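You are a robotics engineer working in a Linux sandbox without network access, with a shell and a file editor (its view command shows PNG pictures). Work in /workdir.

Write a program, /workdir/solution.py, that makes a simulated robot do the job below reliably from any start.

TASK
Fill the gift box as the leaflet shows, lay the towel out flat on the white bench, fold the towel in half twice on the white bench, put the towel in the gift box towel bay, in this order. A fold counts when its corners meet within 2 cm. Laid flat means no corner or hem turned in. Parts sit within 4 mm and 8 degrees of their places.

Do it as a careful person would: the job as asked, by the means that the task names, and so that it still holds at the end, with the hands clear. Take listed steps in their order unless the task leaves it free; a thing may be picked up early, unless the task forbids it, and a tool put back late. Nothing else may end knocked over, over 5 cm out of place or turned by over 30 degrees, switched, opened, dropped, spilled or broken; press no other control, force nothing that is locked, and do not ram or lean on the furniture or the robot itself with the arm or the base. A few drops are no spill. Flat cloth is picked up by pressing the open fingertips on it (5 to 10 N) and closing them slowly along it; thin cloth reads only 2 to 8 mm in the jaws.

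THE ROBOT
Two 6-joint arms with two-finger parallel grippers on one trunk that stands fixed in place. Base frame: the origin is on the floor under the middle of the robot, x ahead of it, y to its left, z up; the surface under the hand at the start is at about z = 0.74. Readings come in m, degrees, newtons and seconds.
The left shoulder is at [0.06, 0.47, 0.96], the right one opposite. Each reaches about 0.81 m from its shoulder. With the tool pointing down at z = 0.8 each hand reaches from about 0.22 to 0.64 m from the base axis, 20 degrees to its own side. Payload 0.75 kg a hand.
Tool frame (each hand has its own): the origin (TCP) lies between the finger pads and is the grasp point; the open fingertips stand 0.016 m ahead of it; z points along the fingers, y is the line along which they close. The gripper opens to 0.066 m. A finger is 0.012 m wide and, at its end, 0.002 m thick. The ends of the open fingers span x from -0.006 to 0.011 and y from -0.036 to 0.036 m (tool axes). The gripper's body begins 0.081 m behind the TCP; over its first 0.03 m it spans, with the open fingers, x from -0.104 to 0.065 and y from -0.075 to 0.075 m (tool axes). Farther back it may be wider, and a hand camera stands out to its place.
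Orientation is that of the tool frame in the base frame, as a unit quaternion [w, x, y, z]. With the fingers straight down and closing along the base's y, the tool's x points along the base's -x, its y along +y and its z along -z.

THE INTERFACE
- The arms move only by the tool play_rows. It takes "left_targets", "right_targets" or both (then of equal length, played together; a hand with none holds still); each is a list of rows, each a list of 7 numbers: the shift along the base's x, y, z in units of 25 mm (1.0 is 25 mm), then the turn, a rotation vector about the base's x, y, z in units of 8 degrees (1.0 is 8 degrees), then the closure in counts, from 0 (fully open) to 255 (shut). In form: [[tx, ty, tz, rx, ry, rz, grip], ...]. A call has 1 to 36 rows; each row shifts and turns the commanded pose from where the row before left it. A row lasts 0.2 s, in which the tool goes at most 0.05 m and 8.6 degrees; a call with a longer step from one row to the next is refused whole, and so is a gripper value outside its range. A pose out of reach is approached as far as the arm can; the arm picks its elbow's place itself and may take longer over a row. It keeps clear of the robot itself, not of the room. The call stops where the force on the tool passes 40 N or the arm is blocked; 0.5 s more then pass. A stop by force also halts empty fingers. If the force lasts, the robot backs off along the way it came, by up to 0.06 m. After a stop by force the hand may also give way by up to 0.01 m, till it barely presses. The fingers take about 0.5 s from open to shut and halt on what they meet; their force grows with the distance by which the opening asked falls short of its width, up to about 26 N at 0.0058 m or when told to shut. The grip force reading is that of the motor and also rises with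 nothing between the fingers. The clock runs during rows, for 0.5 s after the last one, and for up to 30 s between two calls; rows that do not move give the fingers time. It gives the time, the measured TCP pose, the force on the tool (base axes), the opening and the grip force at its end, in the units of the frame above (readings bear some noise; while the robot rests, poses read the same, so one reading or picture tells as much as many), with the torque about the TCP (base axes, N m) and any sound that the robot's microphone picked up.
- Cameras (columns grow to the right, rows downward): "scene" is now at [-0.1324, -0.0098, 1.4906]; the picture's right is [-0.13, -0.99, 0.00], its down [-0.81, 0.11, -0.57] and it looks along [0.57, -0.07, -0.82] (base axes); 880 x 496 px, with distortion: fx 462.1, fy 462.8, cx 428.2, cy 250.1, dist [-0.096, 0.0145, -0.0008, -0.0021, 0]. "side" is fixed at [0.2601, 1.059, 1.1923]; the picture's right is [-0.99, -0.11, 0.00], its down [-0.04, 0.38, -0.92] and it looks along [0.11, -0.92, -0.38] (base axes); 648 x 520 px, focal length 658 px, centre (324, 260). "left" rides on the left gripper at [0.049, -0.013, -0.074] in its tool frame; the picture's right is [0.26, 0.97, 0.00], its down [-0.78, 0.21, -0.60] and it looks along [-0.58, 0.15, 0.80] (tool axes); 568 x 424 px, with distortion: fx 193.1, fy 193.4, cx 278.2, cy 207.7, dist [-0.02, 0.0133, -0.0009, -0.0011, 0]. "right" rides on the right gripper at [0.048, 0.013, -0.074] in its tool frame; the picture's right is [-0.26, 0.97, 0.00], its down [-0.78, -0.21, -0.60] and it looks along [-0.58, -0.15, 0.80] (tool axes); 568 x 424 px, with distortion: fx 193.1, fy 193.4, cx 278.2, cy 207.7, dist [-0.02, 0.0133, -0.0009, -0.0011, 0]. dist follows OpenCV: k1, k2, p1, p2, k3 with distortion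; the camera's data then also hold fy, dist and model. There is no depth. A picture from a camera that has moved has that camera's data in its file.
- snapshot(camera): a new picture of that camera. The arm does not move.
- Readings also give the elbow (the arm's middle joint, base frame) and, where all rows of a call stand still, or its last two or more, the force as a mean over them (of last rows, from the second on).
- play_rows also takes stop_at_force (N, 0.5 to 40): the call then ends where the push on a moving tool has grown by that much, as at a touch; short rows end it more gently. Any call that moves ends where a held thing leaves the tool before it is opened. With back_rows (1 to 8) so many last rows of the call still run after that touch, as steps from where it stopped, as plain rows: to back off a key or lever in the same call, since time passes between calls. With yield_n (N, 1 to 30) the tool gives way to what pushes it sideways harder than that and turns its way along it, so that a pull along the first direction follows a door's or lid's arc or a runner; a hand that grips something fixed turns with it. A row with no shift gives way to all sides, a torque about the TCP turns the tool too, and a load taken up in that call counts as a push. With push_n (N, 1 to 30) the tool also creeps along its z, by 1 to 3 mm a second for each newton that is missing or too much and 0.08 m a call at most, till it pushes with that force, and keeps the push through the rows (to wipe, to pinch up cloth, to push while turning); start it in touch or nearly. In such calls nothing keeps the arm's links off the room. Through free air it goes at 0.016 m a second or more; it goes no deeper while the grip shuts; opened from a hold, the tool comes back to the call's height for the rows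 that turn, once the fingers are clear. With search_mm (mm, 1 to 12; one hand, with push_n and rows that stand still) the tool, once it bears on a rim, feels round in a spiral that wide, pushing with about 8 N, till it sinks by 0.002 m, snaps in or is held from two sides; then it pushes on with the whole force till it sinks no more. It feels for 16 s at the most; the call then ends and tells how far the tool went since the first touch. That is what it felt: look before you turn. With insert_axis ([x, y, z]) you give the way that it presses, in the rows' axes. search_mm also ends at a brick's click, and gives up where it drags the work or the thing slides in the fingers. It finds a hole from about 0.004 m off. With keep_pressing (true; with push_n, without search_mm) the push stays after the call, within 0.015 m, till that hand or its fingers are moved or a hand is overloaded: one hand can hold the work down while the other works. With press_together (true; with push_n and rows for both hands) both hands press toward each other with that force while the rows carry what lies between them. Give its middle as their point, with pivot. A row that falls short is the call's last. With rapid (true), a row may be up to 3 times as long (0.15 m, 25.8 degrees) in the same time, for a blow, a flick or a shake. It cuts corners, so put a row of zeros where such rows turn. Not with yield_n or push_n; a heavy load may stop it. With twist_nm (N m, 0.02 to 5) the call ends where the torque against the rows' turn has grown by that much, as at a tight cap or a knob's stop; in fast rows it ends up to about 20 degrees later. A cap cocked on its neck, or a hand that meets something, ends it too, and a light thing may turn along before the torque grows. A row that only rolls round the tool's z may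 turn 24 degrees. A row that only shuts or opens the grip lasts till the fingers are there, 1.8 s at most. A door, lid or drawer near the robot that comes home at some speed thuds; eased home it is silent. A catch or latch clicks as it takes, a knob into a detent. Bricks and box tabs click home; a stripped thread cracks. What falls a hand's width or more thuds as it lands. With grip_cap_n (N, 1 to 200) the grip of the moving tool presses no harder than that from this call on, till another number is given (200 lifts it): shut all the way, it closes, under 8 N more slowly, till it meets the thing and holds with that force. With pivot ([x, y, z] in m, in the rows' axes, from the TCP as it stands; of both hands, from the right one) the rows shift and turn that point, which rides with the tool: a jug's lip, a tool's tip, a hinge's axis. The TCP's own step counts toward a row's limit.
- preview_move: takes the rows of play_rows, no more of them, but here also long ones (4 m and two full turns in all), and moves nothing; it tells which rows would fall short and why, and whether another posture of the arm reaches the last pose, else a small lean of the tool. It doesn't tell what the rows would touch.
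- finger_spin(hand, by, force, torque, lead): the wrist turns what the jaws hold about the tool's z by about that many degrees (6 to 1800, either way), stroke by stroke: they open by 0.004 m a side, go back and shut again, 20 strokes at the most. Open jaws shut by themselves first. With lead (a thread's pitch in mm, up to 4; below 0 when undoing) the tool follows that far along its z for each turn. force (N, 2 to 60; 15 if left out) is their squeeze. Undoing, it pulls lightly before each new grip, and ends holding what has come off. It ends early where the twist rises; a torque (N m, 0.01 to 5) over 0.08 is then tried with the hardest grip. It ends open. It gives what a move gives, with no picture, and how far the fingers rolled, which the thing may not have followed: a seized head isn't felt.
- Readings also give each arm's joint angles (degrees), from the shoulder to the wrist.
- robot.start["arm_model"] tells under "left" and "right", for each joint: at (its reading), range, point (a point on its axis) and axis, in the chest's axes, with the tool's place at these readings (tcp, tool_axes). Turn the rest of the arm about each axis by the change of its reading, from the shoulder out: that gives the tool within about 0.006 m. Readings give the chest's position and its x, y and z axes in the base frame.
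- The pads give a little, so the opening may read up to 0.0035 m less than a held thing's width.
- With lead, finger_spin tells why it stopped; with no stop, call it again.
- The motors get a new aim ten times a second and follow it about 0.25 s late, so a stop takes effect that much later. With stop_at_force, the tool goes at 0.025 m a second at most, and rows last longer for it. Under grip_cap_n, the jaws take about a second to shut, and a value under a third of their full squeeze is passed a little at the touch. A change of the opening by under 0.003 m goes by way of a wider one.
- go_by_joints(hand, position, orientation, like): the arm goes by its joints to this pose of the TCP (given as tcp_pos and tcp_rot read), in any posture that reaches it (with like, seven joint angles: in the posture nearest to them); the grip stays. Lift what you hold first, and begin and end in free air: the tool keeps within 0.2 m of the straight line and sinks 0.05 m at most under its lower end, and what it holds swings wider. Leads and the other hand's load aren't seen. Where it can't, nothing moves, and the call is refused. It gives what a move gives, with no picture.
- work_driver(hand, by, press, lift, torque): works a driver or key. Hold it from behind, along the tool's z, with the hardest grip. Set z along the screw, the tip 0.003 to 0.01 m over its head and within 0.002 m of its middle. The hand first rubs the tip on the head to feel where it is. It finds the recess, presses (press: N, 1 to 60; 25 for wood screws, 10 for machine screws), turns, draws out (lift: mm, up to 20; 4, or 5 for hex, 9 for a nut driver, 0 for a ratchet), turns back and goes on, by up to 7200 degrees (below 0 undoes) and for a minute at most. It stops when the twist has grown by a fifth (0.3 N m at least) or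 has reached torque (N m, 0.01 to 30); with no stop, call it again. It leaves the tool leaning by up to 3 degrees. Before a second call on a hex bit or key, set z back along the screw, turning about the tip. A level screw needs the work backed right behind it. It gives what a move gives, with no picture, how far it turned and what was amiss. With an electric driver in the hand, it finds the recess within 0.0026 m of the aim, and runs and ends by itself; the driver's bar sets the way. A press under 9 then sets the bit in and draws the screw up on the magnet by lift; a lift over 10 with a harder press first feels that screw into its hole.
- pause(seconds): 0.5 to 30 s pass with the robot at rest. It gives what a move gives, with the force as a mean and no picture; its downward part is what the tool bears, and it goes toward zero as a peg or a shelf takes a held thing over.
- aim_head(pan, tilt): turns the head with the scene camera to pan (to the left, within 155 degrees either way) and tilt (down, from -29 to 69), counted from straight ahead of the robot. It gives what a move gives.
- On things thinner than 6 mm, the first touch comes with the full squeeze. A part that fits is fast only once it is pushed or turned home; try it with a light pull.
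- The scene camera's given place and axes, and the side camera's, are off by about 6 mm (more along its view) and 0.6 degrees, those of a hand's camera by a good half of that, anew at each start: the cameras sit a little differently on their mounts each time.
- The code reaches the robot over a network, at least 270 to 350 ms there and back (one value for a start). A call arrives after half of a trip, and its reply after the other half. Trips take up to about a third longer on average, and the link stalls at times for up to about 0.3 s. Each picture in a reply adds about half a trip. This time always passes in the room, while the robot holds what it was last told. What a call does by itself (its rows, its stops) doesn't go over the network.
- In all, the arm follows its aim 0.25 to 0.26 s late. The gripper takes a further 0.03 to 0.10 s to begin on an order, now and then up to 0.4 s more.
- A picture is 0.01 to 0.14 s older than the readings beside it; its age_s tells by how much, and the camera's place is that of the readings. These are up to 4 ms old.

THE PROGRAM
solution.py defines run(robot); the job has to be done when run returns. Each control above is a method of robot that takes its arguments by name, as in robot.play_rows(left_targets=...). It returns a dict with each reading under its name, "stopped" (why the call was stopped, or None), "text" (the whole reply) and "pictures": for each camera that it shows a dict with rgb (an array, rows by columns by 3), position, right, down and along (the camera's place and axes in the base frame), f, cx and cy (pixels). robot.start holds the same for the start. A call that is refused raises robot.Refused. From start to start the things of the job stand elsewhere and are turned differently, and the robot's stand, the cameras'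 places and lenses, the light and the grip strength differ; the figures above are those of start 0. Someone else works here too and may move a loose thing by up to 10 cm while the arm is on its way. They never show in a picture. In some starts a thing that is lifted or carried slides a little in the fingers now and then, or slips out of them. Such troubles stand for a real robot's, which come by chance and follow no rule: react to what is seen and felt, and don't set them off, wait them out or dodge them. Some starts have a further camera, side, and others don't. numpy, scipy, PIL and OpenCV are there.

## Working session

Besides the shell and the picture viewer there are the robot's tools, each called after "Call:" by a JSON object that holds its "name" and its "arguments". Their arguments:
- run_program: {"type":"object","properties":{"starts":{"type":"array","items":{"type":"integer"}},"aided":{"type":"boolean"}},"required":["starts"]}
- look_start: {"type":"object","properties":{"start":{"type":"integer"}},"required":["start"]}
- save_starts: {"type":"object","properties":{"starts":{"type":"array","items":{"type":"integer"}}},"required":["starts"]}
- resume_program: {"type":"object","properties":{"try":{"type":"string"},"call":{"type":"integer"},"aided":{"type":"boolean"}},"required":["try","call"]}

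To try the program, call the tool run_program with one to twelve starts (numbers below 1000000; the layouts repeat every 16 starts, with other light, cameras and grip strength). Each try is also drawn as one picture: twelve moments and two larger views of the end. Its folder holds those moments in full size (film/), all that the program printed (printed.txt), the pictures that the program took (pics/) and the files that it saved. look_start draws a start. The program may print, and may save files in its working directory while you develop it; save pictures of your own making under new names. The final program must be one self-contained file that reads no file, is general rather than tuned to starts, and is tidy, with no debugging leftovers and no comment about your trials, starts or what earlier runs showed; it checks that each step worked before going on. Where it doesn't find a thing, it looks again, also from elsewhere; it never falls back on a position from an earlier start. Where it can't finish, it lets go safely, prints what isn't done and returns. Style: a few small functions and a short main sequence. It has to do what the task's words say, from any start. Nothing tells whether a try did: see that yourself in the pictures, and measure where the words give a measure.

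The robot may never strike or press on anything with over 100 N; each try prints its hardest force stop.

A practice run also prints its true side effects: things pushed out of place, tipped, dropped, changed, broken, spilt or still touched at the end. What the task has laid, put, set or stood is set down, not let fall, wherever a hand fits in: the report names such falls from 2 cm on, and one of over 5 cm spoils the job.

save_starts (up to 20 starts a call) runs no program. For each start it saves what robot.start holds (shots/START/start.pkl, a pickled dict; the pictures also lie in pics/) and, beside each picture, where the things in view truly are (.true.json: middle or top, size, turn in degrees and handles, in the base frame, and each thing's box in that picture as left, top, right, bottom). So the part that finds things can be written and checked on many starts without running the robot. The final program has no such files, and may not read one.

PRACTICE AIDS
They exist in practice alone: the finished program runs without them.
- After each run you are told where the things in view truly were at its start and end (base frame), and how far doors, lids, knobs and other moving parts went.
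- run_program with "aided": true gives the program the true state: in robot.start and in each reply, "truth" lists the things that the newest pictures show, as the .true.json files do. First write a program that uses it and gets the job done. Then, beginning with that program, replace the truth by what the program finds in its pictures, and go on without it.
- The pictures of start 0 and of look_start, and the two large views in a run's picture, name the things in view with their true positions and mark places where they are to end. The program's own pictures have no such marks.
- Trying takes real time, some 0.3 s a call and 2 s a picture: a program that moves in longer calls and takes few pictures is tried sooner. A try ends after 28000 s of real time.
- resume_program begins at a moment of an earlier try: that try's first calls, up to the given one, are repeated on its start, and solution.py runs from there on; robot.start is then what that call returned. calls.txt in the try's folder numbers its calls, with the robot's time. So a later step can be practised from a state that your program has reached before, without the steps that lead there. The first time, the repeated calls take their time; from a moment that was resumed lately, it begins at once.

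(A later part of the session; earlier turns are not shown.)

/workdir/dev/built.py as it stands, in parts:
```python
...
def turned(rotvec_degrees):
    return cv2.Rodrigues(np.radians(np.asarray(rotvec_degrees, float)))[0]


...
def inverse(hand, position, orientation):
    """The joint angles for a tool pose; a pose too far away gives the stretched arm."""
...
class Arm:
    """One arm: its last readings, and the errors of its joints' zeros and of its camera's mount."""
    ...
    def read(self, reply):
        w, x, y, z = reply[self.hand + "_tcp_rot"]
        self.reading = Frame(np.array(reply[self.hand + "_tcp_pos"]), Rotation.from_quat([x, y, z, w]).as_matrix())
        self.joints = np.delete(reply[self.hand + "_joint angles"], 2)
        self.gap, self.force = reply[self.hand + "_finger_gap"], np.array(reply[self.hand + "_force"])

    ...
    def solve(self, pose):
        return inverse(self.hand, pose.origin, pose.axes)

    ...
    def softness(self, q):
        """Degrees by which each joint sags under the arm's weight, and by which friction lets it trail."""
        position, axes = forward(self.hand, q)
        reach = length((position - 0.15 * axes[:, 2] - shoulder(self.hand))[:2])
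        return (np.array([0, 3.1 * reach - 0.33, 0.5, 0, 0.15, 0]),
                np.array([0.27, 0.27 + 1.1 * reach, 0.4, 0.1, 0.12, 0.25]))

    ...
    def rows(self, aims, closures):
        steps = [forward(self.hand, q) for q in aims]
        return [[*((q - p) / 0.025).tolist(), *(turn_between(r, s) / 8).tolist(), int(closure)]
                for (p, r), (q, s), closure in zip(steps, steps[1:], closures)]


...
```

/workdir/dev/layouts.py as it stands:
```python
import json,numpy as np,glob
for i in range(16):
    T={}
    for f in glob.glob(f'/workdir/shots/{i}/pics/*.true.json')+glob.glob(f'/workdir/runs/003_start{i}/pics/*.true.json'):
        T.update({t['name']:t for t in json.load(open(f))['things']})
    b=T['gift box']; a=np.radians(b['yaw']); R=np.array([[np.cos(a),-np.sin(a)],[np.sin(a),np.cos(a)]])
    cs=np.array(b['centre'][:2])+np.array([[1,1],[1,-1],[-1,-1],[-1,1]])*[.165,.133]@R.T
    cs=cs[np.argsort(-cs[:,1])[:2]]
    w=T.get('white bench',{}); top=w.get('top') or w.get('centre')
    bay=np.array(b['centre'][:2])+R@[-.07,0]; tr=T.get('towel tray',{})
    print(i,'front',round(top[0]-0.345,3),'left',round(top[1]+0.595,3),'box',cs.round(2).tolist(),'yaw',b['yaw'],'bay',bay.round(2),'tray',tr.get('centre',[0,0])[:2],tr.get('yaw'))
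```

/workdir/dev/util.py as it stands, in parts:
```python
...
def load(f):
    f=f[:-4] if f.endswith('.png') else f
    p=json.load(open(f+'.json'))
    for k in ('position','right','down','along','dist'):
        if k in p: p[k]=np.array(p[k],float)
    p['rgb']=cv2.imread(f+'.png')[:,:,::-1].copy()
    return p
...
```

```bash
cd /workdir; cat src/70_spread.py src/75_fold.py src/90_main.py; cat dev/e_all.py dev/mk.sh build.py; ls dev
```

```text
# ---------------------------------------------------------------- laying the towel out

TIP_INSET = 0.008  # a corner that is held by its tip is held this far in, along either hem


def lay_diagonal(robot, site):
    """Stretches the towel between its two held corners and trails it down, the other two toward the robot."""
    diagonal = math.hypot(TOWEL_LENGTH, TOWEL_WIDTH)
    middle = site[1] + diagonal / 2 - 0.015
    robot.move({arm: [pointing(arm, (0.36, 0.08 + 0.14 * SIDE[arm.hand], 1.16), 50)] for arm in robot.arms.values()},
               speed=0.14)
    for steps in ((0.0, 0.3),), ((-0.02, 0.225), (0.175, 0.045), (0.195, 0.012)):
        robot.move({arm: [reaching(arm, np.array([site[0] + x, middle + (diagonal / 2 - 0.007) * SIDE[arm.hand], BENCH + z]),
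                                   tool(-58 * SIDE[arm.hand], 20)) for x, z in steps] for arm in robot.arms.values()},
                   speed=0.13, settle=2)
        check_hold(robot.arms.values())


def hem_line(view, ear):
    """How plainly the long hem of this ear runs on over the other layer, as a dark line."""
    shade = np.log(np.maximum(view.colours[..., 1], 0.02))
    along, across = np.arange(0.17, 0.29, 0.002), np.arange(-0.05, 0.05, 0.001)
    points = ear.place(np.stack(np.meshgrid(along, across, [0.002], indexing="ij"), -1)[:, :, 0])
    strip, cloth = view.sample(shade, view.project(points)), view.sample(towel_evidence(view), view.project(points))
    groove = np.minimum(np.roll(strip, 5, 1), np.roll(strip, -5, 1)) - strip
    groove = np.clip(groove, -0.1, 0.1) * (np.minimum(np.roll(cloth, 9, 1), np.roll(cloth, -9, 1)) > 0.5)
    rows = np.arange(len(along))
    return max(groove[rows, np.linspace(first, first + drift, len(rows)).round().astype(int)].mean()
               for first in range(28, 73) for drift in range(-22, 23))


def upper_ear(robot):
    """Of the two free corners of the diagonally laid towel, the one of the upper layer, with the arm on its side."""
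    view, ears = robot.look("scene"), []
    cloth = blobs(opened(Plan.of(view, towel_evidence(view), BENCH + LAYER) > 0, 2))
    places = Plan.places(pixels_of(cloth[0])) if cloth else np.zeros((0, 2))
    for arm, other in itertools.permutations(robot.arms.values()):
        own, opposite = fingertips(arm)[:2], fingertips(other)[:2]
        side = places[(places[:, 1] - (own[1] + opposite[1]) / 2) * SIDE[arm.hand] > 0.04]
        if len(side):
            tip = side[np.argmin(side[:, 0])]
            ear, fill = fit_corner(view, corner_frame(tip, opposite - tip, own - tip), 0.025)
            ears.append((hem_line(view, ear), fill, arm, ear))
            print("  ear", arm.hand, ear.origin, round(ear.heading), round(float(fill), 2), round(float(ears[-1][0]), 3), robot.controls.near(ear.origin))  # DEBUG
    line, fill, arm, ear = max(ears, key=lambda found: found[0], default=(0, 0, None, None))
    if line < 0.02 or fill < 0.6:
        raise Trouble("the towel's upper corner is not to be seen")
    return arm, ear


def lay_by_hem(robot, site, insets):
    """Lifts the towel by the long hem that both hands hold, and trails it down toward the robot."""
    def way(arm, steps):
        y = site[1] + TOWEL_LENGTH / 2 + (TOWEL_LENGTH / 2 + 0.003 - insets[arm]) * SIDE[arm.hand]
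        axes = tool((-50 if insets[arm] == TIP_INSET else -75) * SIDE[arm.hand], 12)
        return [reaching(arm, np.array([site[0] + x, y, BENCH + z]), axes) for x, z in steps]

    for steps, speed in (((0.15, 0.3), (0.29, 0.275)), 0.12), (((0.3, 0.238), (0.21, 0.19), (0.04, 0.045), (0.018, 0.014)), 0.15):
        robot.move({arm: way(arm, steps) for arm in insets}, speed=speed, settle=2)
        check_hold(insets)
    let_go(robot, dict.fromkeys(insets, np.array([-1.0, 0, 0])), 0.04)


def spread_towel(robot, bench, _):
    make_room(robot, bench)
    site = towel_site(bench)
    checkpoint(robot, bench, "room")  # DEBUG
    take_diagonal(robot, take_heap(robot, bench))
    checkpoint(robot, bench, "diag")  # DEBUG
    lay_diagonal(robot, site)
    checkpoint(robot, bench, "crown")  # DEBUG
    arm, ear = upper_ear(robot)
    let_go(robot, {arm: np.array([0, SIDE[arm.hand], 0])}, 0.04)
    take_hems(robot, {arm: ear}, INSET, 1)
    lay_by_hem(robot, site, {other: INSET if other is arm else TIP_INSET for other in robot.arms.values()})


# ---------------------------------------------------------------- folding the towel and stowing it

TRAIL = 0.8  # a lifted and drawn towel reaches this share of its length from the fingers
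STUB = {1: 0.012, 2: 0.013}  # by layers: a released hem falls so far beyond the fingertips


def swapped(corner):
    return Frame(corner.origin, corner.axes[:, [1, 0, 2]])


def lower_hem(robot, arm, way, stretch):
    """How far the lower layer's hem lies beyond the fingertips, judged over a stretch on the camera's side."""
    view, steps = robot.look(arm.hand), np.arange(-0.02, 0.06, 0.0005)
    beside = np.cross(UP, way) * np.sign(np.cross(UP, way) @ arm.pose.axes[:, 0])
    points = at(fingertips(arm), BENCH + LAYER) + steps[:, None, None] * way + np.arange(0.007, stretch, 0.001)[:, None] * beside
    return steps[np.argmax(view.sample(towel_evidence(view), view.project(points)).sum(1).cumsum())]


def fold_over(robot, starts, goals, inset, layers, pull):
    """Folds the towel so that the corner at each arm's start comes onto the corner at its goal.

    Their frames have x along the hem and y toward the fold. The towel is first drawn back by `pull`."""
    starts = take_hems(robot, starts, inset, layers)
    way = unit(sum(at(goals[arm].origin - starts[arm].origin, 0) for arm in starts))
    span = np.mean([length(goals[arm].origin - starts[arm].origin) for arm in starts])
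    axes = {arm: tool(bearing(way) + 90 * np.sign(wrap(bearing(-arm.pose.axes[:, 0]) - bearing(way)))) for arm in starts}
    leads, top, low = dict.fromkeys(starts, 0.0), span / 2 - 0.018, 0.005 + 2 * layers * LAYER

    def go(steps, speed):
        robot.move({arm: [reaching(arm, at(goal.place([inset, 0, 0]) + (leads[arm] * (height > low) - back) * way, BENCH + height),
                                   axes[arm]) for back, height in steps] for arm, goal in goals.items()}, speed=speed, settle=1)
        check_hold(starts, layers)

    goals = {arm: shifted(goal, -pull * way) for arm, goal in goals.items()}
    go([(0.9 * span - pull, 0.3 * span), (TRAIL * span, 0.4 * span)], 0.1)
    for _ in range(4):
        view = robot.look("scene")
        goals = {arm: fit_corner(view, goal, 0.05)[0] for arm, goal in goals.items()}
        if layers == 1:
            goals = {arm: see_corner(robot, arm, goal, 0.03) for arm, goal in goals.items()}
        print("  goal", [robot.controls.near(goal.origin) for goal in goals.values()])  # DEBUG
        go([(span / 2, top), (top - 0.004, top), (0.036, 0.048 + layers * LAYER), (0.015, low), (0.004, low)], 0.07)
        misses = {arm: lower_hem(robot, arm, way, min(inset - 0.005, 0.04)) - STUB[layers] for arm in starts}
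        print("  misses", [round(1000 * m) for m in misses.values()], [fingertips(arm) for arm in starts], robot_truth())  # DEBUG
        if max(map(abs, misses.values())) < 0.004:
            break
        go([(0.04, 0.05), (span / 2, top), (TRAIL * span, 0.4 * span)], 0.1)
        leads = {arm: leads[arm] + misses[arm] for arm in starts}
    else:
        raise Trouble("the towel's hems do not come to meet")
    let_go(robot, dict.fromkeys(starts, way))
    print([pairs(tw(robot, arm.hand)) for arm in starts][-1])  # DEBUG


def fold_lengthwise(robot, bench, corners):
    """With both hands, lays the near long hem on the far one."""
    far_left, far_right, near_right, near_left = corners
    crease = np.mean([corner.origin[0] for corner in corners])
    fold_over(robot, {robot.left: near_left, robot.right: near_right}, {robot.left: far_left, robot.right: far_right},
              INSET, 1, max(crease - max(bench.front + 0.03, 0.31), 0.01))


def fold_across(robot, bench, corners):
    """With the left hand, lays the strip's left end on its right end."""
    far_left, far_right, _, _ = corners
    fold_over(robot, {robot.left: swapped(far_left)}, {robot.left: swapped(far_right)}, 0.05, 2,
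              max(-0.02 - far_right.origin[1], 0.015))


def way_into_bay(arm, bench, hem, grip_side):
    """The cost and the poses of the best way to trail the folded towel into its bay from the open end, held at `hem`."""
    obstacles, options = Obstacles(bench.heights(towel=False)), []
    for sign, tilt in itertools.product((1, -1), (8, 0, -8)):
        way = sign * bench.box.axes[:, 1]
        heading = bearing(-way) + grip_side
        axes = turned(tilt * np.cross(-way, UP)) @ tool(heading)
        middle = bench.box.place(BAY_MIDDLE) + axes[:, 0] * hem
        try:
            poses = [reaching(arm, middle + along * way + height * UP, axes) for along, height in BAY_PATH]
        except Trouble:
            continue
        room = min(obstacles.room(pose.place(gripper_points(arm.hand, 0.024))) for pose in poses[-2:])
        if room:
            turn = abs(wrap(heading - arm.azimuth(middle))) + 2 * length(turn_between(axes, poses[-1].axes))
            options.append((turn / 100 + (1.5, 0.5, 0, 0)[room - 1] - tilt / 50, way, poses))
    if not options:
        raise Trouble("the right hand has no way into the towel bay")
    return min(options, key=lambda option: option[0])[1:]


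BAY_PATH = ((-0.085, 0.33), (-0.095, 0.21), (-0.03, 0.185), (0.045, 0.105), (0.08, 0.04), (0.09, 0.008))  # along, height


def stow_towel(robot, bench, corners):
    """With the right hand, takes the folded towel by its open end and trails it into the bay."""
    arm, inset = robot.right, 0.052
    corner = take_hems(robot, {arm: swapped(corners[1])}, inset, 4)[arm]
    inward, heading = corner.axes[:, 1], bearing(-arm.pose.axes[:, 0])
    grip_side = 90 * np.sign(wrap(heading - bearing(inward)))
    hem = (inset - TOWEL_WIDTH / 4) * np.sign(corner.axes[:, 0] @ arm.pose.axes[:, 0])
    robot.move({arm: [reaching(arm, fingertips(arm) + ahead * inward + height * UP, tool(bearing(inward) + grip_side))
                      for ahead, height in ((0.02, 0.09), (0.03, 0.31))]}, speed=0.1)
    check_hold([arm], 4)
    way, poses = way_into_bay(arm, bench, hem, grip_side)
    robot.move({arm: poses[:1]}, speed=0.1, settle=3)
    check_hold([arm], 4)
    tw(robot)  # DEBUG
    robot.move({arm: poses[1:]}, speed=0.07, settle=1)
    check_hold([arm], 4)
    print(pairs(tw(robot, "right")))  # DEBUG
    let_go(robot, {arm: 0.3 * way}, 0.024)
    print(pairs(tw(robot, "right")))  # DEBUG


def towel_in_bay(bench):
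    """Whether the last look over the bench shows the folded towel inside the bay's walls."""
    cloth = blobs(opened(Plan.of(bench.view, towel_evidence(bench.view), BENCH + 0.02) > 0, 2))
    if not cloth:
        return False
    places = Plan.places(pixels_of(cloth[0]))
    x, y, _ = bench.box.local(np.c_[places, np.full(len(places), BENCH)]).T
    sides = np.sort(cv2.minAreaRect(places.astype(np.float32))[1])
    print("  in bay", x.min(), x.max(), y.min(), y.max(), sides, robot_truth())  # DEBUG
    return (-BOX_HALF[0] < x.min() and x.max() < DIVIDER[1] and np.abs(y).max() < BOX_HALF[1]
            and np.all(np.abs(sides - (TOWEL_WIDTH / 2, TOWEL_LENGTH / 2)) < 0.028))


# ---------------------------------------------------------------- the job

def free_hands(robot, bench):
    """Sets down whatever the hands hold, and opens them."""
    try:
        if bench.in_hand:
            return_part(robot, bench)
        holders = [arm for arm in robot.arms.values() if arm.closure == 255 and 0.001 < arm.gap < 0.02]
        if holders and max(fingertips(arm)[2] for arm in holders) > BENCH + 0.04:
            put_down(robot, bench, holders)
    except (Trouble, robot.controls.Refused) as trouble:
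        print("While freeing the hands:", trouble)
    bench.in_hand = None
    for arm in robot.arms.values():
        if arm.closure == 255:
            robot.grip([arm], min(arm.gap + 0.02, FULL_GAP))


def attempt(step, robot, bench, *arguments):
    """Runs a step; if it goes wrong, says why, frees the hands and returns False."""
    try:
        step(robot, bench, *arguments)
        return True
    except (Trouble, robot.controls.Refused) as trouble:
        print(f"{step.__name__.replace('_', ' ')}: {trouble}")
        print(_tb.format_exc()[-500:] if not isinstance(trouble, Trouble) else "", robot.controls.n)  # DEBUG
        free_hands(robot, bench)
        return False


def insist(step, robot, bench, *arguments, tries=5):
    """Runs a step till it works, with a new look over the bench after each failure."""
    for _ in range(tries):
        if attempt(step, robot, bench, *arguments):
            return
        attempt(survey, robot, bench)
    raise Trouble(f"gave up on the step '{step.__name__.replace('_', ' ')}'")


def pack_towel(robot, bench, done=0):
    """Takes the towel through its steps and looks after each; one that spoils it has them begun anew."""
    steps, failed = (spread_towel, fold_lengthwise, fold_across, stow_towel), False
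    for _ in range(8):
        insist(survey, robot, bench)
        checkpoint(robot, bench, f"done{done}_{robot.controls.n}", done)  # DEBUG
        if done == len(steps) and towel_in_bay(bench):
            return
        corners = towel_corners(bench.view, done - 1) if 0 < done < len(steps) else None
        done = done if corners else 0
        print("STEP", steps[done].__name__)  # DEBUG
        if attempt(steps[done], robot, bench, corners):
            done, failed = done + 1, False
        else:
            done, failed = 0 if failed else done, True
    raise Trouble("gave up on the towel")


def return_tray(robot, bench):
    if bench.tray_home:
        slide_tray(robot, bench, bench.tray_home)


def do_job(robot, bench):
    robot.call("aim_head", **HEAD)
    insist(calibrate, robot, bench)
    checkpoint(robot, bench, "cal")  # DEBUG
    for kind in LEAFLET:
        insist(pack_part, robot, bench, kind, tries=3)
        checkpoint(robot, bench, f"p{len(bench.packed)}")  # DEBUG
    pack_towel(robot, bench)
    insist(return_tray, robot, bench)


def run(controls):
    do_job(Robot(controls), Bench())
QUIET = True
def experiment(robot, bench, extra):
    do_job(robot, bench)
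    print('FINAL', pairs(tw(robot)), [part_truth(k)[1:] for k in LEAFLET])
#!/bin/bash
# mk.sh exp [ck]
cd /workdir; cat dev/cloth0.py dev/$1.py > dev/_exp.py; python3 build.py dev/_exp.py $2
"""python3 build.py dev/exp.py [checkpoint.pkl]  |  python3 build.py final"""
import sys, glob, base64, zlib, pickle
src=''.join(open(f).read() for f in sorted(glob.glob('/workdir/src/*.py')))
if sys.argv[1]=='final':
    src=''.join(l for l in src.splitlines(True) if '# DEBUG' not in l).rstrip()+'\n'
else:
    st=base64.b64encode(zlib.compress(open(sys.argv[2],'rb').read())).decode() if len(sys.argv)>2 else ''
    if st: print('resume at call',pickle.load(open(sys.argv[2],'rb'))['n'])
    src+=f'STATE={st!r}\nQUIET=False\n'+open('/workdir/dev/harness.py').read()+open(sys.argv[1]).read()
compile(src,'solution.py','exec'); open('/workdir/solution.py','w').write(src)
_exp.py
base0.py
built.py
cloth0.py
cloth_old.py
e_all.py
e_f1.py
e_f2.py
e_f3.py
e_f4.py
e_f5.py
e_f6.py
e_f7.py
e_f8.py
e_f9.py
e_g1.py
e_g2.py
e_id.py
e_items.py
e_keep.py
e_t1.py
e_t10.py
e_t11.py
e_t12.py
e_t2.py
e_t3.py
e_t4.py
e_t5.py
e_t6.py
e_t7.py
e_t8.py
e_t9.py
fit_box.py
fit_err.py
fit_fingers.py
fit_play.py
handerr.pkl
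harness.py
held.pkl
layouts.py
lg.py
lib.py
m.py
ma.sh
mk.sh
t1.py
t10.py
t11.py
t12.py
t13.py
t14.py
t15.py
t16.py
t17.py
t18.py
t19.py
t2.py
t3.py
t4.py
t5.py
t6.py
t7.py
t8.py
t9.py
t_scene.py
tips.pkl
util.py
```

```bash
cd /workdir; cat dev/harness.py dev/cloth0.py dev/lib.py dev/m.py dev/lg.py; cat dev/t17.py dev/t19.py; nproc; python3 dev/layouts.py | head -40
```

```text
import pickle as _pk, time as _tm, traceback as _tb
np.set_printoptions(precision=3, suppress=True, linewidth=170)
class Rec:
    """dev proxy: counts calls, logs replies"""
    def __init__(s, r, n=0):
        s.r, s.start, s.n, s.log, s.Refused, s.t0, s.last, s.truth = r, r.start, n, [], r.Refused, _tm.time(), r.start, {}
        s.time = r.start.get('time_s', 0); s.note(r.start)
    def note(s, o):
        for t in o.get('truth') or []: s.truth[t['name']] = t
    def near(s, p):
        c = np.array(s.truth.get('towel', {}).get('own_corners', []))
        if not len(c) or p is None: return ''
        k = int(np.argmin(np.linalg.norm(c - p, axis=1))); return f'corner {k} off {((p - c[k]) * 1000).round()} (z {c[:, 2]})'
    def __getattr__(s, name):
        def f(**a):
            o = getattr(s.r, name)(**a); s.n += 1; s.note(o)
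            if 'time_s' in o: s.last = o; s.time = o['time_s']
            if o.get('stopped'): print('   [call', s.n, 'stopped:', o['stopped'][:90], ']')
            s.log.append((s.n, name, a, {k: ({c: {x: y for x, y in p.items() if x != 'rgb'} for c, p in v.items()} if k == 'pictures' else v) for k, v in o.items()}))
            return o
        return f
_look = Robot.look
_views = []
def _look2(self, camera):
    v = _look(self, camera); c = self.controls
    cv2.imwrite(f'v{c.n:04d}_{camera}.png', v.rgb[:, :, ::-1])
    _views.append(dict(n=c.n, camera=camera, eye=v.eye, axes=v.axes, lens=v.lens, dist=v.dist, given=v.given, joints=v.joints, truth=dict(c.truth),
                       pose={h: (a.pose.origin, a.pose.axes, a.gap) for h, a in self.arms.items()}))
    print(f'   [{c.n} {camera}]')
    return v
Robot.look = _look2
def checkpoint(robot, bench, name, extra=None):
    fr = lambda f: None if f is None else (f.origin, f.axes)
    st = dict(n=robot.controls.n, head=robot.head_error, arms={h: (a.offsets, a.mount, a.aim, a.closure) for h, a in robot.arms.items()},
              bench={k: (('F', fr(v)) if isinstance(v, Frame) else v) for k, v in vars(bench).items() if k not in ('parts', 'packed', 'view', 'in_hand')},
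              parts={k.name: fr(f) for k, f in bench.parts.items()}, packed=[k.name for k in bench.packed], extra=extra)
    _pk.dump(st, open(f'ck_{name}.pkl', 'wb')); print(f'== checkpoint {name} call {robot.controls.n} t={robot.controls.time} real={_tm.time()-robot.controls.t0:.0f}')
def restore(controls, st):
    robot, bench = Robot(Rec(controls, st['n'])), Bench(); K = {k.name: k for k in LEAFLET}
    robot.head_error = st['head']
    for h, v in st['arms'].items(): a = robot.arms[h]; a.offsets, a.mount, a.aim, a.closure = v; a.aim = None if a.aim is None or np.abs(a.aim).max() < 3 else a.aim
    for k, v in st['bench'].items(): setattr(bench, k, Frame(*v[1]) if isinstance(v, tuple) and v and isinstance(v[0], str) and v[0] == 'F' else v)
    if isinstance(bench.tray, np.ndarray): bench.tray = None
    bench.parts = {K[n]: Frame(*f) for n, f in st['parts'].items()}; bench.packed = {K[n] for n in st['packed']}
    return robot, bench
def run(controls):
    if STATE:
        import base64, zlib
        st = _pk.loads(zlib.decompress(base64.b64decode(STATE))); robot, bench = restore(controls, st); extra = st['extra']
    else:
        robot, bench, extra = Robot(Rec(controls)), Bench(), None
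    try: experiment(robot, bench, extra)
    except Exception: print('\n'.join(l for l in _tb.format_exc().splitlines() if '^^' not in l and '~~' not in l)[-600:])
    _pk.dump(robot.controls.log, open('log.pkl', 'wb')); _pk.dump(_views, open('views.pkl', 'wb'))
    print(f'end t={robot.controls.time} real={_tm.time()-robot.controls.t0:.0f}')
    if QUIET: print('\n' * 1 + ' ' * 3000)
_REC = []
_init = Rec.__init__
def _init2(s, *a): _init(s, *a); _REC[:] = [s]
Rec.__init__ = _init2
def robot_truth():
    t = _REC[0].truth.get('towel', {}); return np.array(t.get('own_corners', [])).round(3).tolist(), t.get('lies_open')
def tw(robot, cam='scene'):
    v = robot.look(cam); t = robot.controls.truth.get('towel', {})
    print('   towel', *robot_truth(), 'gaps', robot.left.gap, robot.right.gap)
    return np.array(t.get('own_corners', []))
def pairs(c):
    return 'pairs ' + str({f'{i}{j}': ((c[i] - c[j]) * 1000).round().tolist() for i in range(len(c)) for j in range(i) if np.linalg.norm(c[i] - c[j]) < 0.1})
def part_truth(kind):
    T = _REC[0].truth; t, b = T.get(kind.name), T.get('gift box')
    if not t or not b: return ''
    box = level_frame(b['centre'], b['yaw']); return 'truth', ((box.local(np.array(t['centre'])) - at(kind.pocket, BOX_FLOOR + kind.height / 2)) * 1000).round(1), t.get('tilt')

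import glob, sys, types, json, pickle
sys.path.insert(0,'/workdir/dev')
import util
from util import load, truth, save, grid
_src=''.join(open(f).read() for f in sorted(glob.glob('/workdir/src/*.py')))
open('/workdir/dev/built.py','w').write(_src)
from built import *
np.set_printoptions(precision=3,suppress=True,linewidth=170)
NAMES={'blue':'shampoo bottle','green':'body wash bottle','pink':'lotion bottle','yellow':'bath oil bottle','purple':'bath salt jar','white':'hand cream jar','orange':'candle tin'}
def scene_pic(i): return load(sorted(glob.glob(f'/workdir/runs/003_start{i}/pics/*scene.png'))[1])
K={k.name:k for k in LEAFLET}
def views(run):
    out={}
    for d in pickle.load(open(f'/workdir/runs/{run}/views.pkl','rb')):
        v=View.__new__(View); v.rgb=cv2.imread(f"/workdir/runs/{run}/v{d['n']:04d}_{d['camera']}.png")[:,:,::-1].copy()
        v.eye,v.axes,v.lens,v.dist,v.given,v.joints,v.camera=d['eye'],d['axes'],d['lens'],d['dist'],d['given'],d['joints'],d['camera']
        v.truth=d['truth']; v.pose={h:Frame(p[0],p[1]) for h,p in d['pose'].items()}; v.gap={h:p[2] for h,p in d['pose'].items()}
        out[d['n']]=v
    return out
def zoom(view,centre,half,scale,marks=()):
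    x,y=int(centre[0])-half,int(centre[1])-half
    M=np.array([[scale,0,-(x-0.5)*scale-0.5],[0,scale,-(y-0.5)*scale-0.5]],float)
    im=cv2.warpAffine(view.rgb,M,(2*half*scale,2*half*scale),flags=cv2.INTER_CUBIC)
    for px,col in marks:
        for p in np.reshape(px,(-1,2)):
            q=M@[p[0],p[1],1]
            if np.abs(q).max()<9999: cv2.circle(im,(int(round(q[0])),int(round(q[1]))),1,col,-1)
    return im
"""m.py run cols scale n1 n2[:x0,y0,x1,y1] ... -> v/a.png"""
import sys,glob,cv2,numpy as np,os
from util import grid
run=sorted(glob.glob(f'/workdir/runs/{sys.argv[1]}*'))[-1]; cols=int(sys.argv[2]); sc=float(sys.argv[3]); ims=[]
if os.path.exists('/workdir/v/a.png'): os.remove('/workdir/v/a.png')
names=sys.argv[4:] or [os.path.basename(f)[1:5] for f in sorted(glob.glob(run+'/v0*.png'))]
for a in names:
    n,*c=a.split(':'); im=cv2.imread(glob.glob(f'{run}/v{int(n):04d}_*.png')[0])
    if c: x0,y0,x1,y1=map(int,c[0].split(',')); im=im[y0:y1,x0:x1]
    im=cv2.resize(im,None,fx=sc,fy=sc,interpolation=cv2.INTER_AREA if sc<1 else cv2.INTER_CUBIC)
    im=np.clip(255*(im/255.)**0.8,0,255).astype(np.uint8); cv2.putText(im,str(int(n)),(3,14),0,0.5,(0,255,255),1); ims.append(im)
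cv2.imwrite('/workdir/v/a.png',grid(ims,cols))
import sys,pickle,glob,numpy as np
run=sorted(glob.glob(f'/workdir/runs/{sys.argv[1]}*'))[-1]; a,b=int(sys.argv[2]),int(sys.argv[3])
for n,name,args,o in pickle.load(open(run+'/log.pkl','rb')):
    if a<=n<=b and 'time_s' in o:
        s=f"{n} {name} t={o['time_s']} "+str({k:(len(v) if isinstance(v,list) and k.endswith('targets') else v) for k,v in args.items()})
        for h in ('left','right'):
            if h+'_targets' in args: s+=f"\n     {h} {o[h+'_tcp_pos']} F {o[h+'_force']} gap {o[h+'_finger_gap']}"
        print(s, o['stopped'] or '')
        if len(sys.argv)>4: print('     ',[l for l in o['text'].split('\n') if not l.startswith(('left_','right_','chest','head','time_s'))])
from lib import *
import re
A=[]
for s in (1,2,7,9,11):
    run=f'040_start{s}'; V=views(run); L=open(f'/workdir/runs/{run}/printed.txt').read().splitlines(); cur=None
    for i,l in enumerate(L):
        m=re.match(r'   \[(\d+) (\w+)\]',l)
        if m: last=int(m[1])
        if l.startswith('  rough'): cur=dict(run=run,ns=[last])
        elif m and cur: cur['ns'].append(last)
        elif l.startswith('  took') and cur:
            cur['took']=[float(x) for x in l.split()[1:]]
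            if len(cur['ns'])==5:
                cur['V']=[V[n] for n in cur['ns']]; hand=cur['V'][1].camera; cur['hand']=hand
                cur['grip']=cur['V'][0].pose['left' if hand=='right' else 'right'].origin; cur['c']=np.array(cur['V'][-1].truth['towel']['own_corners'])
                if not (A and A[-1]['run']==run and A[-1]['took'][0]==0 and np.abs(A[-1]['c']-cur['c']).max()<0.012): A.append(cur)
            cur=None
pickle.dump(A,open('tips.pkl','wb'))
for a in A:
    c=a['c']; d=np.linalg.norm(c-a['grip'],axis=1); o=np.argsort(c[:,2])
    print(a['run'][9:],a['ns'][0],a['hand'][0],'hold %.0f'%(d.min()*1000),'drop %.0f est %.0f'%((a['grip'][2]-c[o[0],2])*1000,a['took'][1]*1000),'2nd +%.0f'%((c[o[1],2]-c[o[0],2])*1000),'side %.0f'%(1000*np.linalg.norm((c[o[0]]-a['grip'])[:2])),'gap',a['took'][0],a['took'][2])
from t18 import *
ims=[]
for a in A:
    if a['took'][0]>0.0016: continue
    v=a['V'][-1]; t=est(a['V'],a['grip'],[0.012,0.002,0.002,0,0]); o=est(a['V'],a['grip'],[0]*5); c=a['c'][np.argmin(a['c'][:,2])]
    im=np.clip(255*(v.rgb/255.)**0.6,0,255).astype(np.uint8).copy()
    for p,col in ((c,(255,0,0)),(t,(255,255,0)),(o+0.013*UP,(255,255,255))): cv2.circle(im,tuple(int(x) for x in v.project(p)),2,col,-1)
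    im=im[70:330,150:410,::-1].copy(); cv2.putText(im,f"{a['run'][9:]}:{a['ns'][0]}",(3,14),0,0.5,(0,255,255),1); ims.append(im)
cv2.imwrite('/workdir/v/a.png',grid(ims,6))
2
0 front 0.245 left 0.515 box [[0.6, -0.22], [0.27, -0.26]] yaw -173.0 bay [ 0.52 -0.36] tray [0.476, 0.334] -75.0
1 front 0.245 left 0.515 box [[0.57, -0.21], [0.31, -0.21]] yaw -90.0 bay [ 0.44 -0.3 ] tray [0.537, 0.355] -102.0
2 front 0.195 left 0.565 box [[0.33, -0.21], [0.59, -0.25]] yaw -99.0 bay [ 0.45 -0.32] tray [0, 0] None
3 front 0.245 left 0.615 box [[0.68, -0.21], [0.35, -0.25]] yaw -174.0 bay [ 0.6  -0.35] tray [0.439, 0.439] -112.0
4 front 0.295 left 0.565 box [[0.44, -0.08], [0.75, -0.19]] yaw -20.0 bay [ 0.49 -0.24] tray [0.495, 0.35] -102.0
5 front 0.245 left 0.615 box [[0.6, -0.12], [0.29, -0.23]] yaw 21.0 bay [ 0.43 -0.33] tray [0.507, 0.41] -83.0
6 front 0.245 left 0.715 box [[0.59, -0.12], [0.33, -0.2]] yaw 106.0 bay [ 0.52 -0.39] tray [0.479, 0.483] -96.0
7 front 0.245 left 0.665 box [[0.55, -0.09], [0.28, -0.1]] yaw -89.0 bay [ 0.42 -0.19] tray [0.453, 0.45] -75.0
8 front 0.245 left 0.565 box [[0.36, -0.23], [0.67, -0.33]] yaw -18.0 bay [ 0.4  -0.38] tray [0, 0] None
9 front 0.245 left 0.665 box [[0.43, -0.06], [0.66, -0.19]] yaw -119.0 bay [ 0.5  -0.21] tray [0.423, 0.477] -71.0
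10 front 0.195 left 0.465 box [[0.3, -0.26], [0.62, -0.29]] yaw 175.0 bay [ 0.52 -0.41] tray [0.421, 0.268] -78.0
11 front 0.195 left 0.465 box [[0.31, -0.38], [0.64, -0.4]] yaw 176.0 bay [ 0.54 -0.52] tray [0.411, 0.288] -85.0
12 front 0.245 left 0.515 box [[0.49, -0.23], [0.27, -0.37]] yaw 123.0 bay [ 0.51 -0.49] tray [0.528, 0.32] -107.0
13 front 0.245 left 0.565 box [[0.6, -0.21], [0.29, -0.31]] yaw -161.0 bay [ 0.56 -0.36] tray [0.482, 0.356] -86.0
14 front 0.295 left 0.665 box [[0.42, -0.11], [0.73, -0.21]] yaw -18.0 bay [ 0.46 -0.26] tray [0.502, 0.478] -96.0
15 front 0.295 left 0.665 box [[0.68, -0.1], [0.36, -0.13]] yaw -174.0 bay [ 0.6  -0.24] tray [0, 0] None
```

```bash
cd /workdir; grep -hE "^  (step|off|down|search)" runs/040_start{1,9}/printed.txt | cut -c1-110 | head -64; cat dev/t16.py | head -50; cat dev/t18.py
```

```text
  off [ 1.945 -0.661 33.987]
  off [ 0.904 -0.405 22.74 ]
  step 0.003 [ 2.059  0.702 23.083] [ 8.5 -1.4 -3.6]
  step 0.001 [ 1.923 -2.159 17.22 ] [-1.1 -1.   1.9]
  step -0.002 [ 1.919  0.223 16.76 ] [-0.5 -1.9  7.4]
  step -0.008 [ 1.885  3.663 16.409] [-5.5 -0.4 15.5]
  search t joints allow a turn about the tool's z of: [170.0, -170.0]
  down [-2.025  1.133 -1.015] [-2.2  0.2  0.8]
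  off [ 0.108  1.086 32.675]
  off [ 0.14  -2.688 23.459]
  off [-0.026  2.095 23.536]
  off [-0.649 -3.157 24.164]
  off [ 0.804 -1.192 23.501]
  step 0.003 [-0.552 -0.957 19.573] [-10.    2.5   1.5]
  step 0.001 [-0.497 -0.356 19.455] [ 7.8  0.1 -4.1]
  step -0.002 [ 0.151 -1.259 15.446] [-0.5  0.3  5.5]
  step -0.008 [ 0.122 -1.061  8.925] [1.5 0.4 3.4]
  down [ 0.358 -0.844 -0.003] [-0.1  0.4  8.3]
  off [-0.995 -2.057 34.134]
  off [ 0.425 -1.121 23.192]
  step 0.003 [-0.177  1.058 20.754] [-4.2 -0.2  4. ]
  step 0.001 [-0.837  1.721 20.735] [ 2.  -0.8  4. ]
  step -0.002 [-0.26 -0.01 15.78] [1.5 0.5 3.5]
  step -0.008 [ 1.717 -0.468 10.262] [ 2.1 -0.9  3.7]
  down [ 3.195  1.451 -0.004] [-1.9 -2.6 11.9]
  off [-4.015  0.575 35.475]
  off [ 1.137 -1.33  23.962]
  off [-0.388  1.754 22.591]
  off [-0.43  -0.015 23.039]
  step 0.003 [-0.978 -1.074 19.814] [-8.   1.1  1.9]
  step 0.001 [ 0.351  1.62  20.138] [-9.1 -1.   1.1]
  step -0.002 [ 0.075  1.647 15.817] [ 2.5 -0.5  4.1]
  step -0.008 [0.105 1.786 9.981] [1.8 0.2 4.3]
  down [-0.089  2.527 -0.873] [0.8 0.1 9. ]
  off [ 1.32  -0.82  35.682]
  off [-1.077  0.308 24.041]
  step 0.003 [-0.055 -2.57  20.749] [-3.2  0.   3.5]
  step 0.001 [ 0.269 -0.475 18.724] [-1.3 -0.3  4.4]
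  step -0.002 [ 0.496 -0.149 16.759] [-1.6 -0.7  5.8]
  step -0.008 [ 0.993  0.905 11.346] [-6.1 -3.1  4.7]
  down [ 1.006  3.023 -0.138] [-8.5 -1.8 10.1]
  off [ 1.216  1.069 36.748]
  off [ 0.611 -0.524 24.691]
  step 0.003 [-0.308  1.303 21.97 ] [-0.2 -1.4  3.9]
  step 0.001 [-0.348  2.602 20.983] [3.4 0.8 2.8]
  step -0.002 [-0.419  1.331 17.048] [2.2 0.9 3.7]
  step -0.008 [-0.422  1.496 11.513] [1.3 0.3 3.8]
  down [-0.859  1.965 -0.678] [0.5 1.4 4.5]
  off [10.889 11.888 35.471]
  off [ 0.219  1.507 25.029]
  off [ 0.608  0.345 23.786]
  step 0.003 [ 1.215  2.35  23.411] [13.1  0.3 -3.8]
  step 0.001 [ 1.221  0.561 19.204] [ 2.4 -0.3  3.1]
  step -0.002 [ 1.376  0.051 15.7  ] [-1.4 -0.4  2.8]
  step -0.008 [ 1.363  1.528 11.981] [ 1.7 -0.3  5. ]
  down [ 2.086  3.942 11.108] [-7.5 -1.1 18.7]
  down [ 8.72  10.951  5.064] [ 2.4 -3.3 18.1]
  off [ 0.667 -4.036 31.256]
  off [-0.834 -1.727 23.219]
  off [ 0.147  0.731 23.78 ]
  step 0.003 [ 1.182 -0.542 19.748] [-8.7 -2.   1.2]
  step 0.001 [-0.939  0.62  19.587] [-8.6 -1.3  1.5]
  step -0.002 [ 0.911 -0.729 14.438] [1.7 0.9 3.2]
  step -0.008 [ 0.637 -1.169  9.554] [-8.8 -0.4  1.6]
from t14 import *
orig=built.part_outline
def mk(c,dr,dh):
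    def po(kind,eye):
        p,t,o=orig(kind,eye); p=p.copy(); r=np.linalg.norm(p[:,:2],axis=1); bottom=p[:,2]==0
        p[:,:2]*=((r+dr-c*bottom)/r)[:,None]; p[:,2]+=dh*(p[:,2]>0.9*kind.height)
        return p,t,o
    return po
bott=np.concatenate([[c['kind'].height>0.07]*len(c['views']) for c in cases])
for c,dr,dh in ((0,0,0),(0.001,0,0),(0.002,0,0),(0,-0.0003,0),(0,0.0003,0),(0,0,-0.001)):
    built.part_outline=mk(c,dr,dh)
    e=run((0.002,0.002,0.003,1,1,1e-3),(0.004,0.004,0.003,0.7,0.7,1.5),(0.0005,0.0005,0.0005,0.4,0.4,1e-3))
    print(c,dr,dh,*[(e[m,:3].mean(0).round(1),e[m,:3].std(0).round(1)) for m in (bott&(e[:,3]<20),bott&(e[:,3]>=20),~bott)])
from lib import *
A=pickle.load(open('tips.pkl','rb'))
def gaps_(view,points):
    if not hasattr(view,'dt'):
        teal=view.likeness(TOWEL_COLOUR)>0.4; teal=opened(teal,1)
        view.dt=cv2.distanceTransform((~teal).astype(np.uint8),cv2.DIST_L2,5); view.occ=(view.robot_mask&~teal).astype(np.float32)
        view.dt2=cv2.distanceTransform((~(teal|view.robot_mask)).astype(np.uint8),cv2.DIST_L2,5)
    px,sc=view.project(points),np.linalg.norm(points-view.eye,axis=1)/view.lens[0,0]
    shown=(view.sample(view.occ,px,1.0)<0.5)&((points-view.eye)@view.axes[:,2]>0.02)
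    return view.sample(view.dt,px)*sc*shown,shown
def est(V,grip,tols,w=3):
    low,high=grip-[0.15,0.15,0.58],grip+[0.15,0.15,-0.08]
    for step in (0.006,0.0015):
        P=np.stack(np.meshgrid(*(np.arange(a,b,step) for a,b in zip(low,high))),-1).reshape(-1,3)
        g,sh=zip(*(gaps_(v,P) for v in V)); g=np.maximum(np.array(g)-np.array(tols)[:,None],0)
        cost=P[:,2]+w*np.linalg.norm(g,axis=0); cost[(np.sum(sh,0)<max(len(V)-1,2))|(g.max(0)>0.01)]=np.inf
        if np.isinf(cost.min()): return np.zeros(3)
        tip=P[cost<cost.min()+step].mean(0) if step<0.002 else P[np.argmin(cost)]
        low,high=tip-0.018,tip+0.018
    return tip
if __name__=='__main__':
  R={}
  for name,tols in (('old',[0]*5),('s12',[0.012,0,0,0,0]),('s12h2',[0.012,0.002,0.002,0,0])):
    R[name]=[est(a['V'],a['grip'],tols) for a in A]
  for i,a in enumerate(A):
    c=a['c'][np.argmin(a['c'][:,2])]
    print(a['run'][9:],a['ns'][0],a['hand'][0],*[((R[k][i]-c)*1000).round().astype(int) for k in R],a['took'][0])
```

```bash
cd /workdir/dev; cat > t20.py <<'E'
from lib import *
D={}
for s in (1,2,4,7,9,11):
    log=pickle.load(open(f'/workdir/runs/040_start{s}/log.pkl','rb')); hand='right'
    arm=Arm(hand,log[0][3]); p,r=arm.reading.origin.copy(),arm.reading.axes.copy(); last=arm.solve(arm.reading); rows=[]
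    for n,name,a,o in log[1:]:
        if name!='play_rows' : continue
        if 'push_n' in a or o['stopped']: break
        T=a.get(hand+'_targets')
        if not T: continue
        qs=[inverse(hand,p,r)]
        for t in T: p=p+np.array(t[:3])*0.025; r=turned(np.array(t[3:6])*8)@r; qs.append(inverse(hand,p,r))
        arm.read(o); q=arm.solve(arm.reading); sag,band=arm.softness(q)
        if np.abs(np.array(T)[:,:6]).max()>0: rows.append((n,q-last,qs[-1]+sag-q,band,qs[-1]-qs[0],len(T),o[hand+'_force']))
        last=q
    D[s]=rows
for s in (1,9):
  for n,d,res,band,da,k,f in D[s][5:34]: print(n,k,d[:3].round(2),'res',res[:5].round(2),'band',band[1].round(2))
  print()
E
python3 t20.py
```

```text
12 18 [-109.09  -58.52   55.3 ] res [ 0.68  1.28  0.44 -1.67 -0.89] band 0.56
22 26 [105.25  71.23 -70.66] res [ 0.82  2.01 -0.92 -1.52  1.01] band 0.91
24 6 [0.22 3.09 3.78] res [ 0.84  2.33 -0.84 -1.53  0.85] band 0.91
25 2 [ 0.04  0.44 -0.38] res [ 0.8   2.   -1.24 -1.39  0.53] band 0.91
26 2 [-0.02 -0.04  0.06] res [ 0.83  2.   -1.29 -1.48  1.13] band 0.91
28 2 [ 0.02  0.03 -0.02] res [ 0.83  2.01 -1.32 -1.41  1.14] band 0.91
29 2 [ 0.02 -0.02  0.06] res [ 0.82  2.04 -1.38 -1.46  1.18] band 0.91
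31 28 [-64.24 -40.81  66.88] res [ 0.24  1.81  0.35 -2.37 -0.27] band 0.68
33 3 [0.01 1.42 0.37] res [ 0.78  1.83  0.52 -2.49 -0.69] band 0.68
34 2 [ 0.03 -0.13  0.5 ] res [ 0.75  0.7   0.33 -2.62 -0.52] band 0.68
35 2 [ 0.03  0.01 -0.04] res [ 0.73  0.69  0.36 -2.74 -0.53] band 0.68
37 2 [-0.03 -0.06  0.1 ] res [ 0.94  0.8   0.34 -3.14 -0.42] band 0.68
38 2 [0.02 0.69 0.27] res [ 1.02  2.    0.07 -3.16 -0.36] band 0.68
39 2 [ 0.01  0.17 -0.04] res [ 1.1   2.26  0.09 -3.24 -0.27] band 0.68
40 3 [0.08 0.13 0.08] res [ 1.1   2.99  0.28 -3.26 -0.26] band 0.68

12 18 [-108.65  -58.94   56.14] res [ 0.5   1.24  0.96 -1.5  -1.84] band 0.56
36 21 [105.08  50.85 -33.74] res [ 0.89  2.47 -0.46 -1.7  -0.43] band 0.8
38 6 [-0.05  5.83  1.37] res [ 0.95  2.25 -0.04 -1.84 -0.35] band 0.8
39 2 [ 0.09 -0.24 -0.02] res [ 0.92  0.8  -0.66 -1.91 -0.41] band 0.8
41 2 [ 0.07  0.32 -0.36] res [ 0.26  2.36 -0.83 -1.56 -0.26] band 0.8
42 2 [ 0.01 -0.01 -0.25] res [ 0.25  0.7  -0.46 -1.59 -0.32] band 0.81
44 18 [-45.7  -20.32  27.55] res [ 0.21  2.47 -0.06 -1.74 -0.46] band 0.69
46 2 [-0.05  0.92  0.63] res [ 0.31  2.59 -0.1  -2.01 -0.52] band 0.69
47 2 [-0.01  0.24 -0.13] res [ 0.31  2.45 -0.71 -2.   -0.53] band 0.69
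48 2 [ 0.01  0.08 -0.57] res [ 0.31  0.95 -0.24 -2.01 -0.81] band 0.69
50 2 [-0.01 -0.59  0.73] res [ 0.3   1.01  0.53 -2.14 -1.  ] band 0.69
52 2 [-0.07  0.79 -0.3 ] res [ 0.51  2.32 -0.57 -1.9  -0.52] band 0.69
53 2 [ 0.08  0.11 -0.14] res [ 0.42  2.2  -0.35 -2.01 -0.77] band 0.69
54 2 [-0.05  0.4   0.62] res [ 0.49  2.47 -0.1  -1.95 -0.35] band 0.69
55 2 [-0.07  0.73  0.  ] res [ 0.51  2.5  -0.69 -2.3  -0.74] band 0.69
56 3 [0.01 1.35 0.48] res [ 0.51  2.72  0.05 -2.18 -0.61] band 0.69
58 4 [-0.02 -6.25 -2.39] res [ 0.5   0.91 -0.02 -2.02 -1.07] band 0.69
60 17 [ 53.19  32.56 -57.05] res [ 0.53  1.93  0.41 -1.38 -0.37] band 0.88
62 6 [-0.14  3.43  4.31] res [ 0.24  2.32 -0.19 -1.62 -0.05] band 0.88
63 2 [ 0.05  0.06 -0.11] res [ 0.19  0.4   0.1  -1.57 -0.22] band 0.88
64 2 [-0.03 -0.32  0.41] res [ 0.22  0.65 -0.21 -1.4   0.03] band 0.88
66 2 [-0.01  0.49 -0.85] res [ 0.28  2.35 -1.02 -1.43  0.08] band 0.88
68 28 [-58.44 -26.41  41.12] res [ 0.14  2.09  0.33 -1.54 -0.45] band 0.75
70 2 [0.   0.71 0.66] res [ 0.99  2.14  0.43 -2.21 -0.66] band 0.75
72 2 [0.05 0.05 0.45] res [ 0.23  0.76  0.34 -1.67 -0.78] band 0.74
73 2 [-0.04  0.18  0.26] res [ 0.27  2.33  0.07 -1.64 -0.69] band 0.74
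74 2 [-0.11  0.41 -0.04] res [ 0.37  2.24 -0.57 -1.9  -0.6 ] band 0.74
75 3 [0.05 0.56 0.35] res [ 0.32  2.4   0.03 -1.71 -0.47] band 0.74
76 3 [-0.07  1.17  0.48] res [ 0.39  2.59 -0.04 -1.79 -0.45] band 0.74
```

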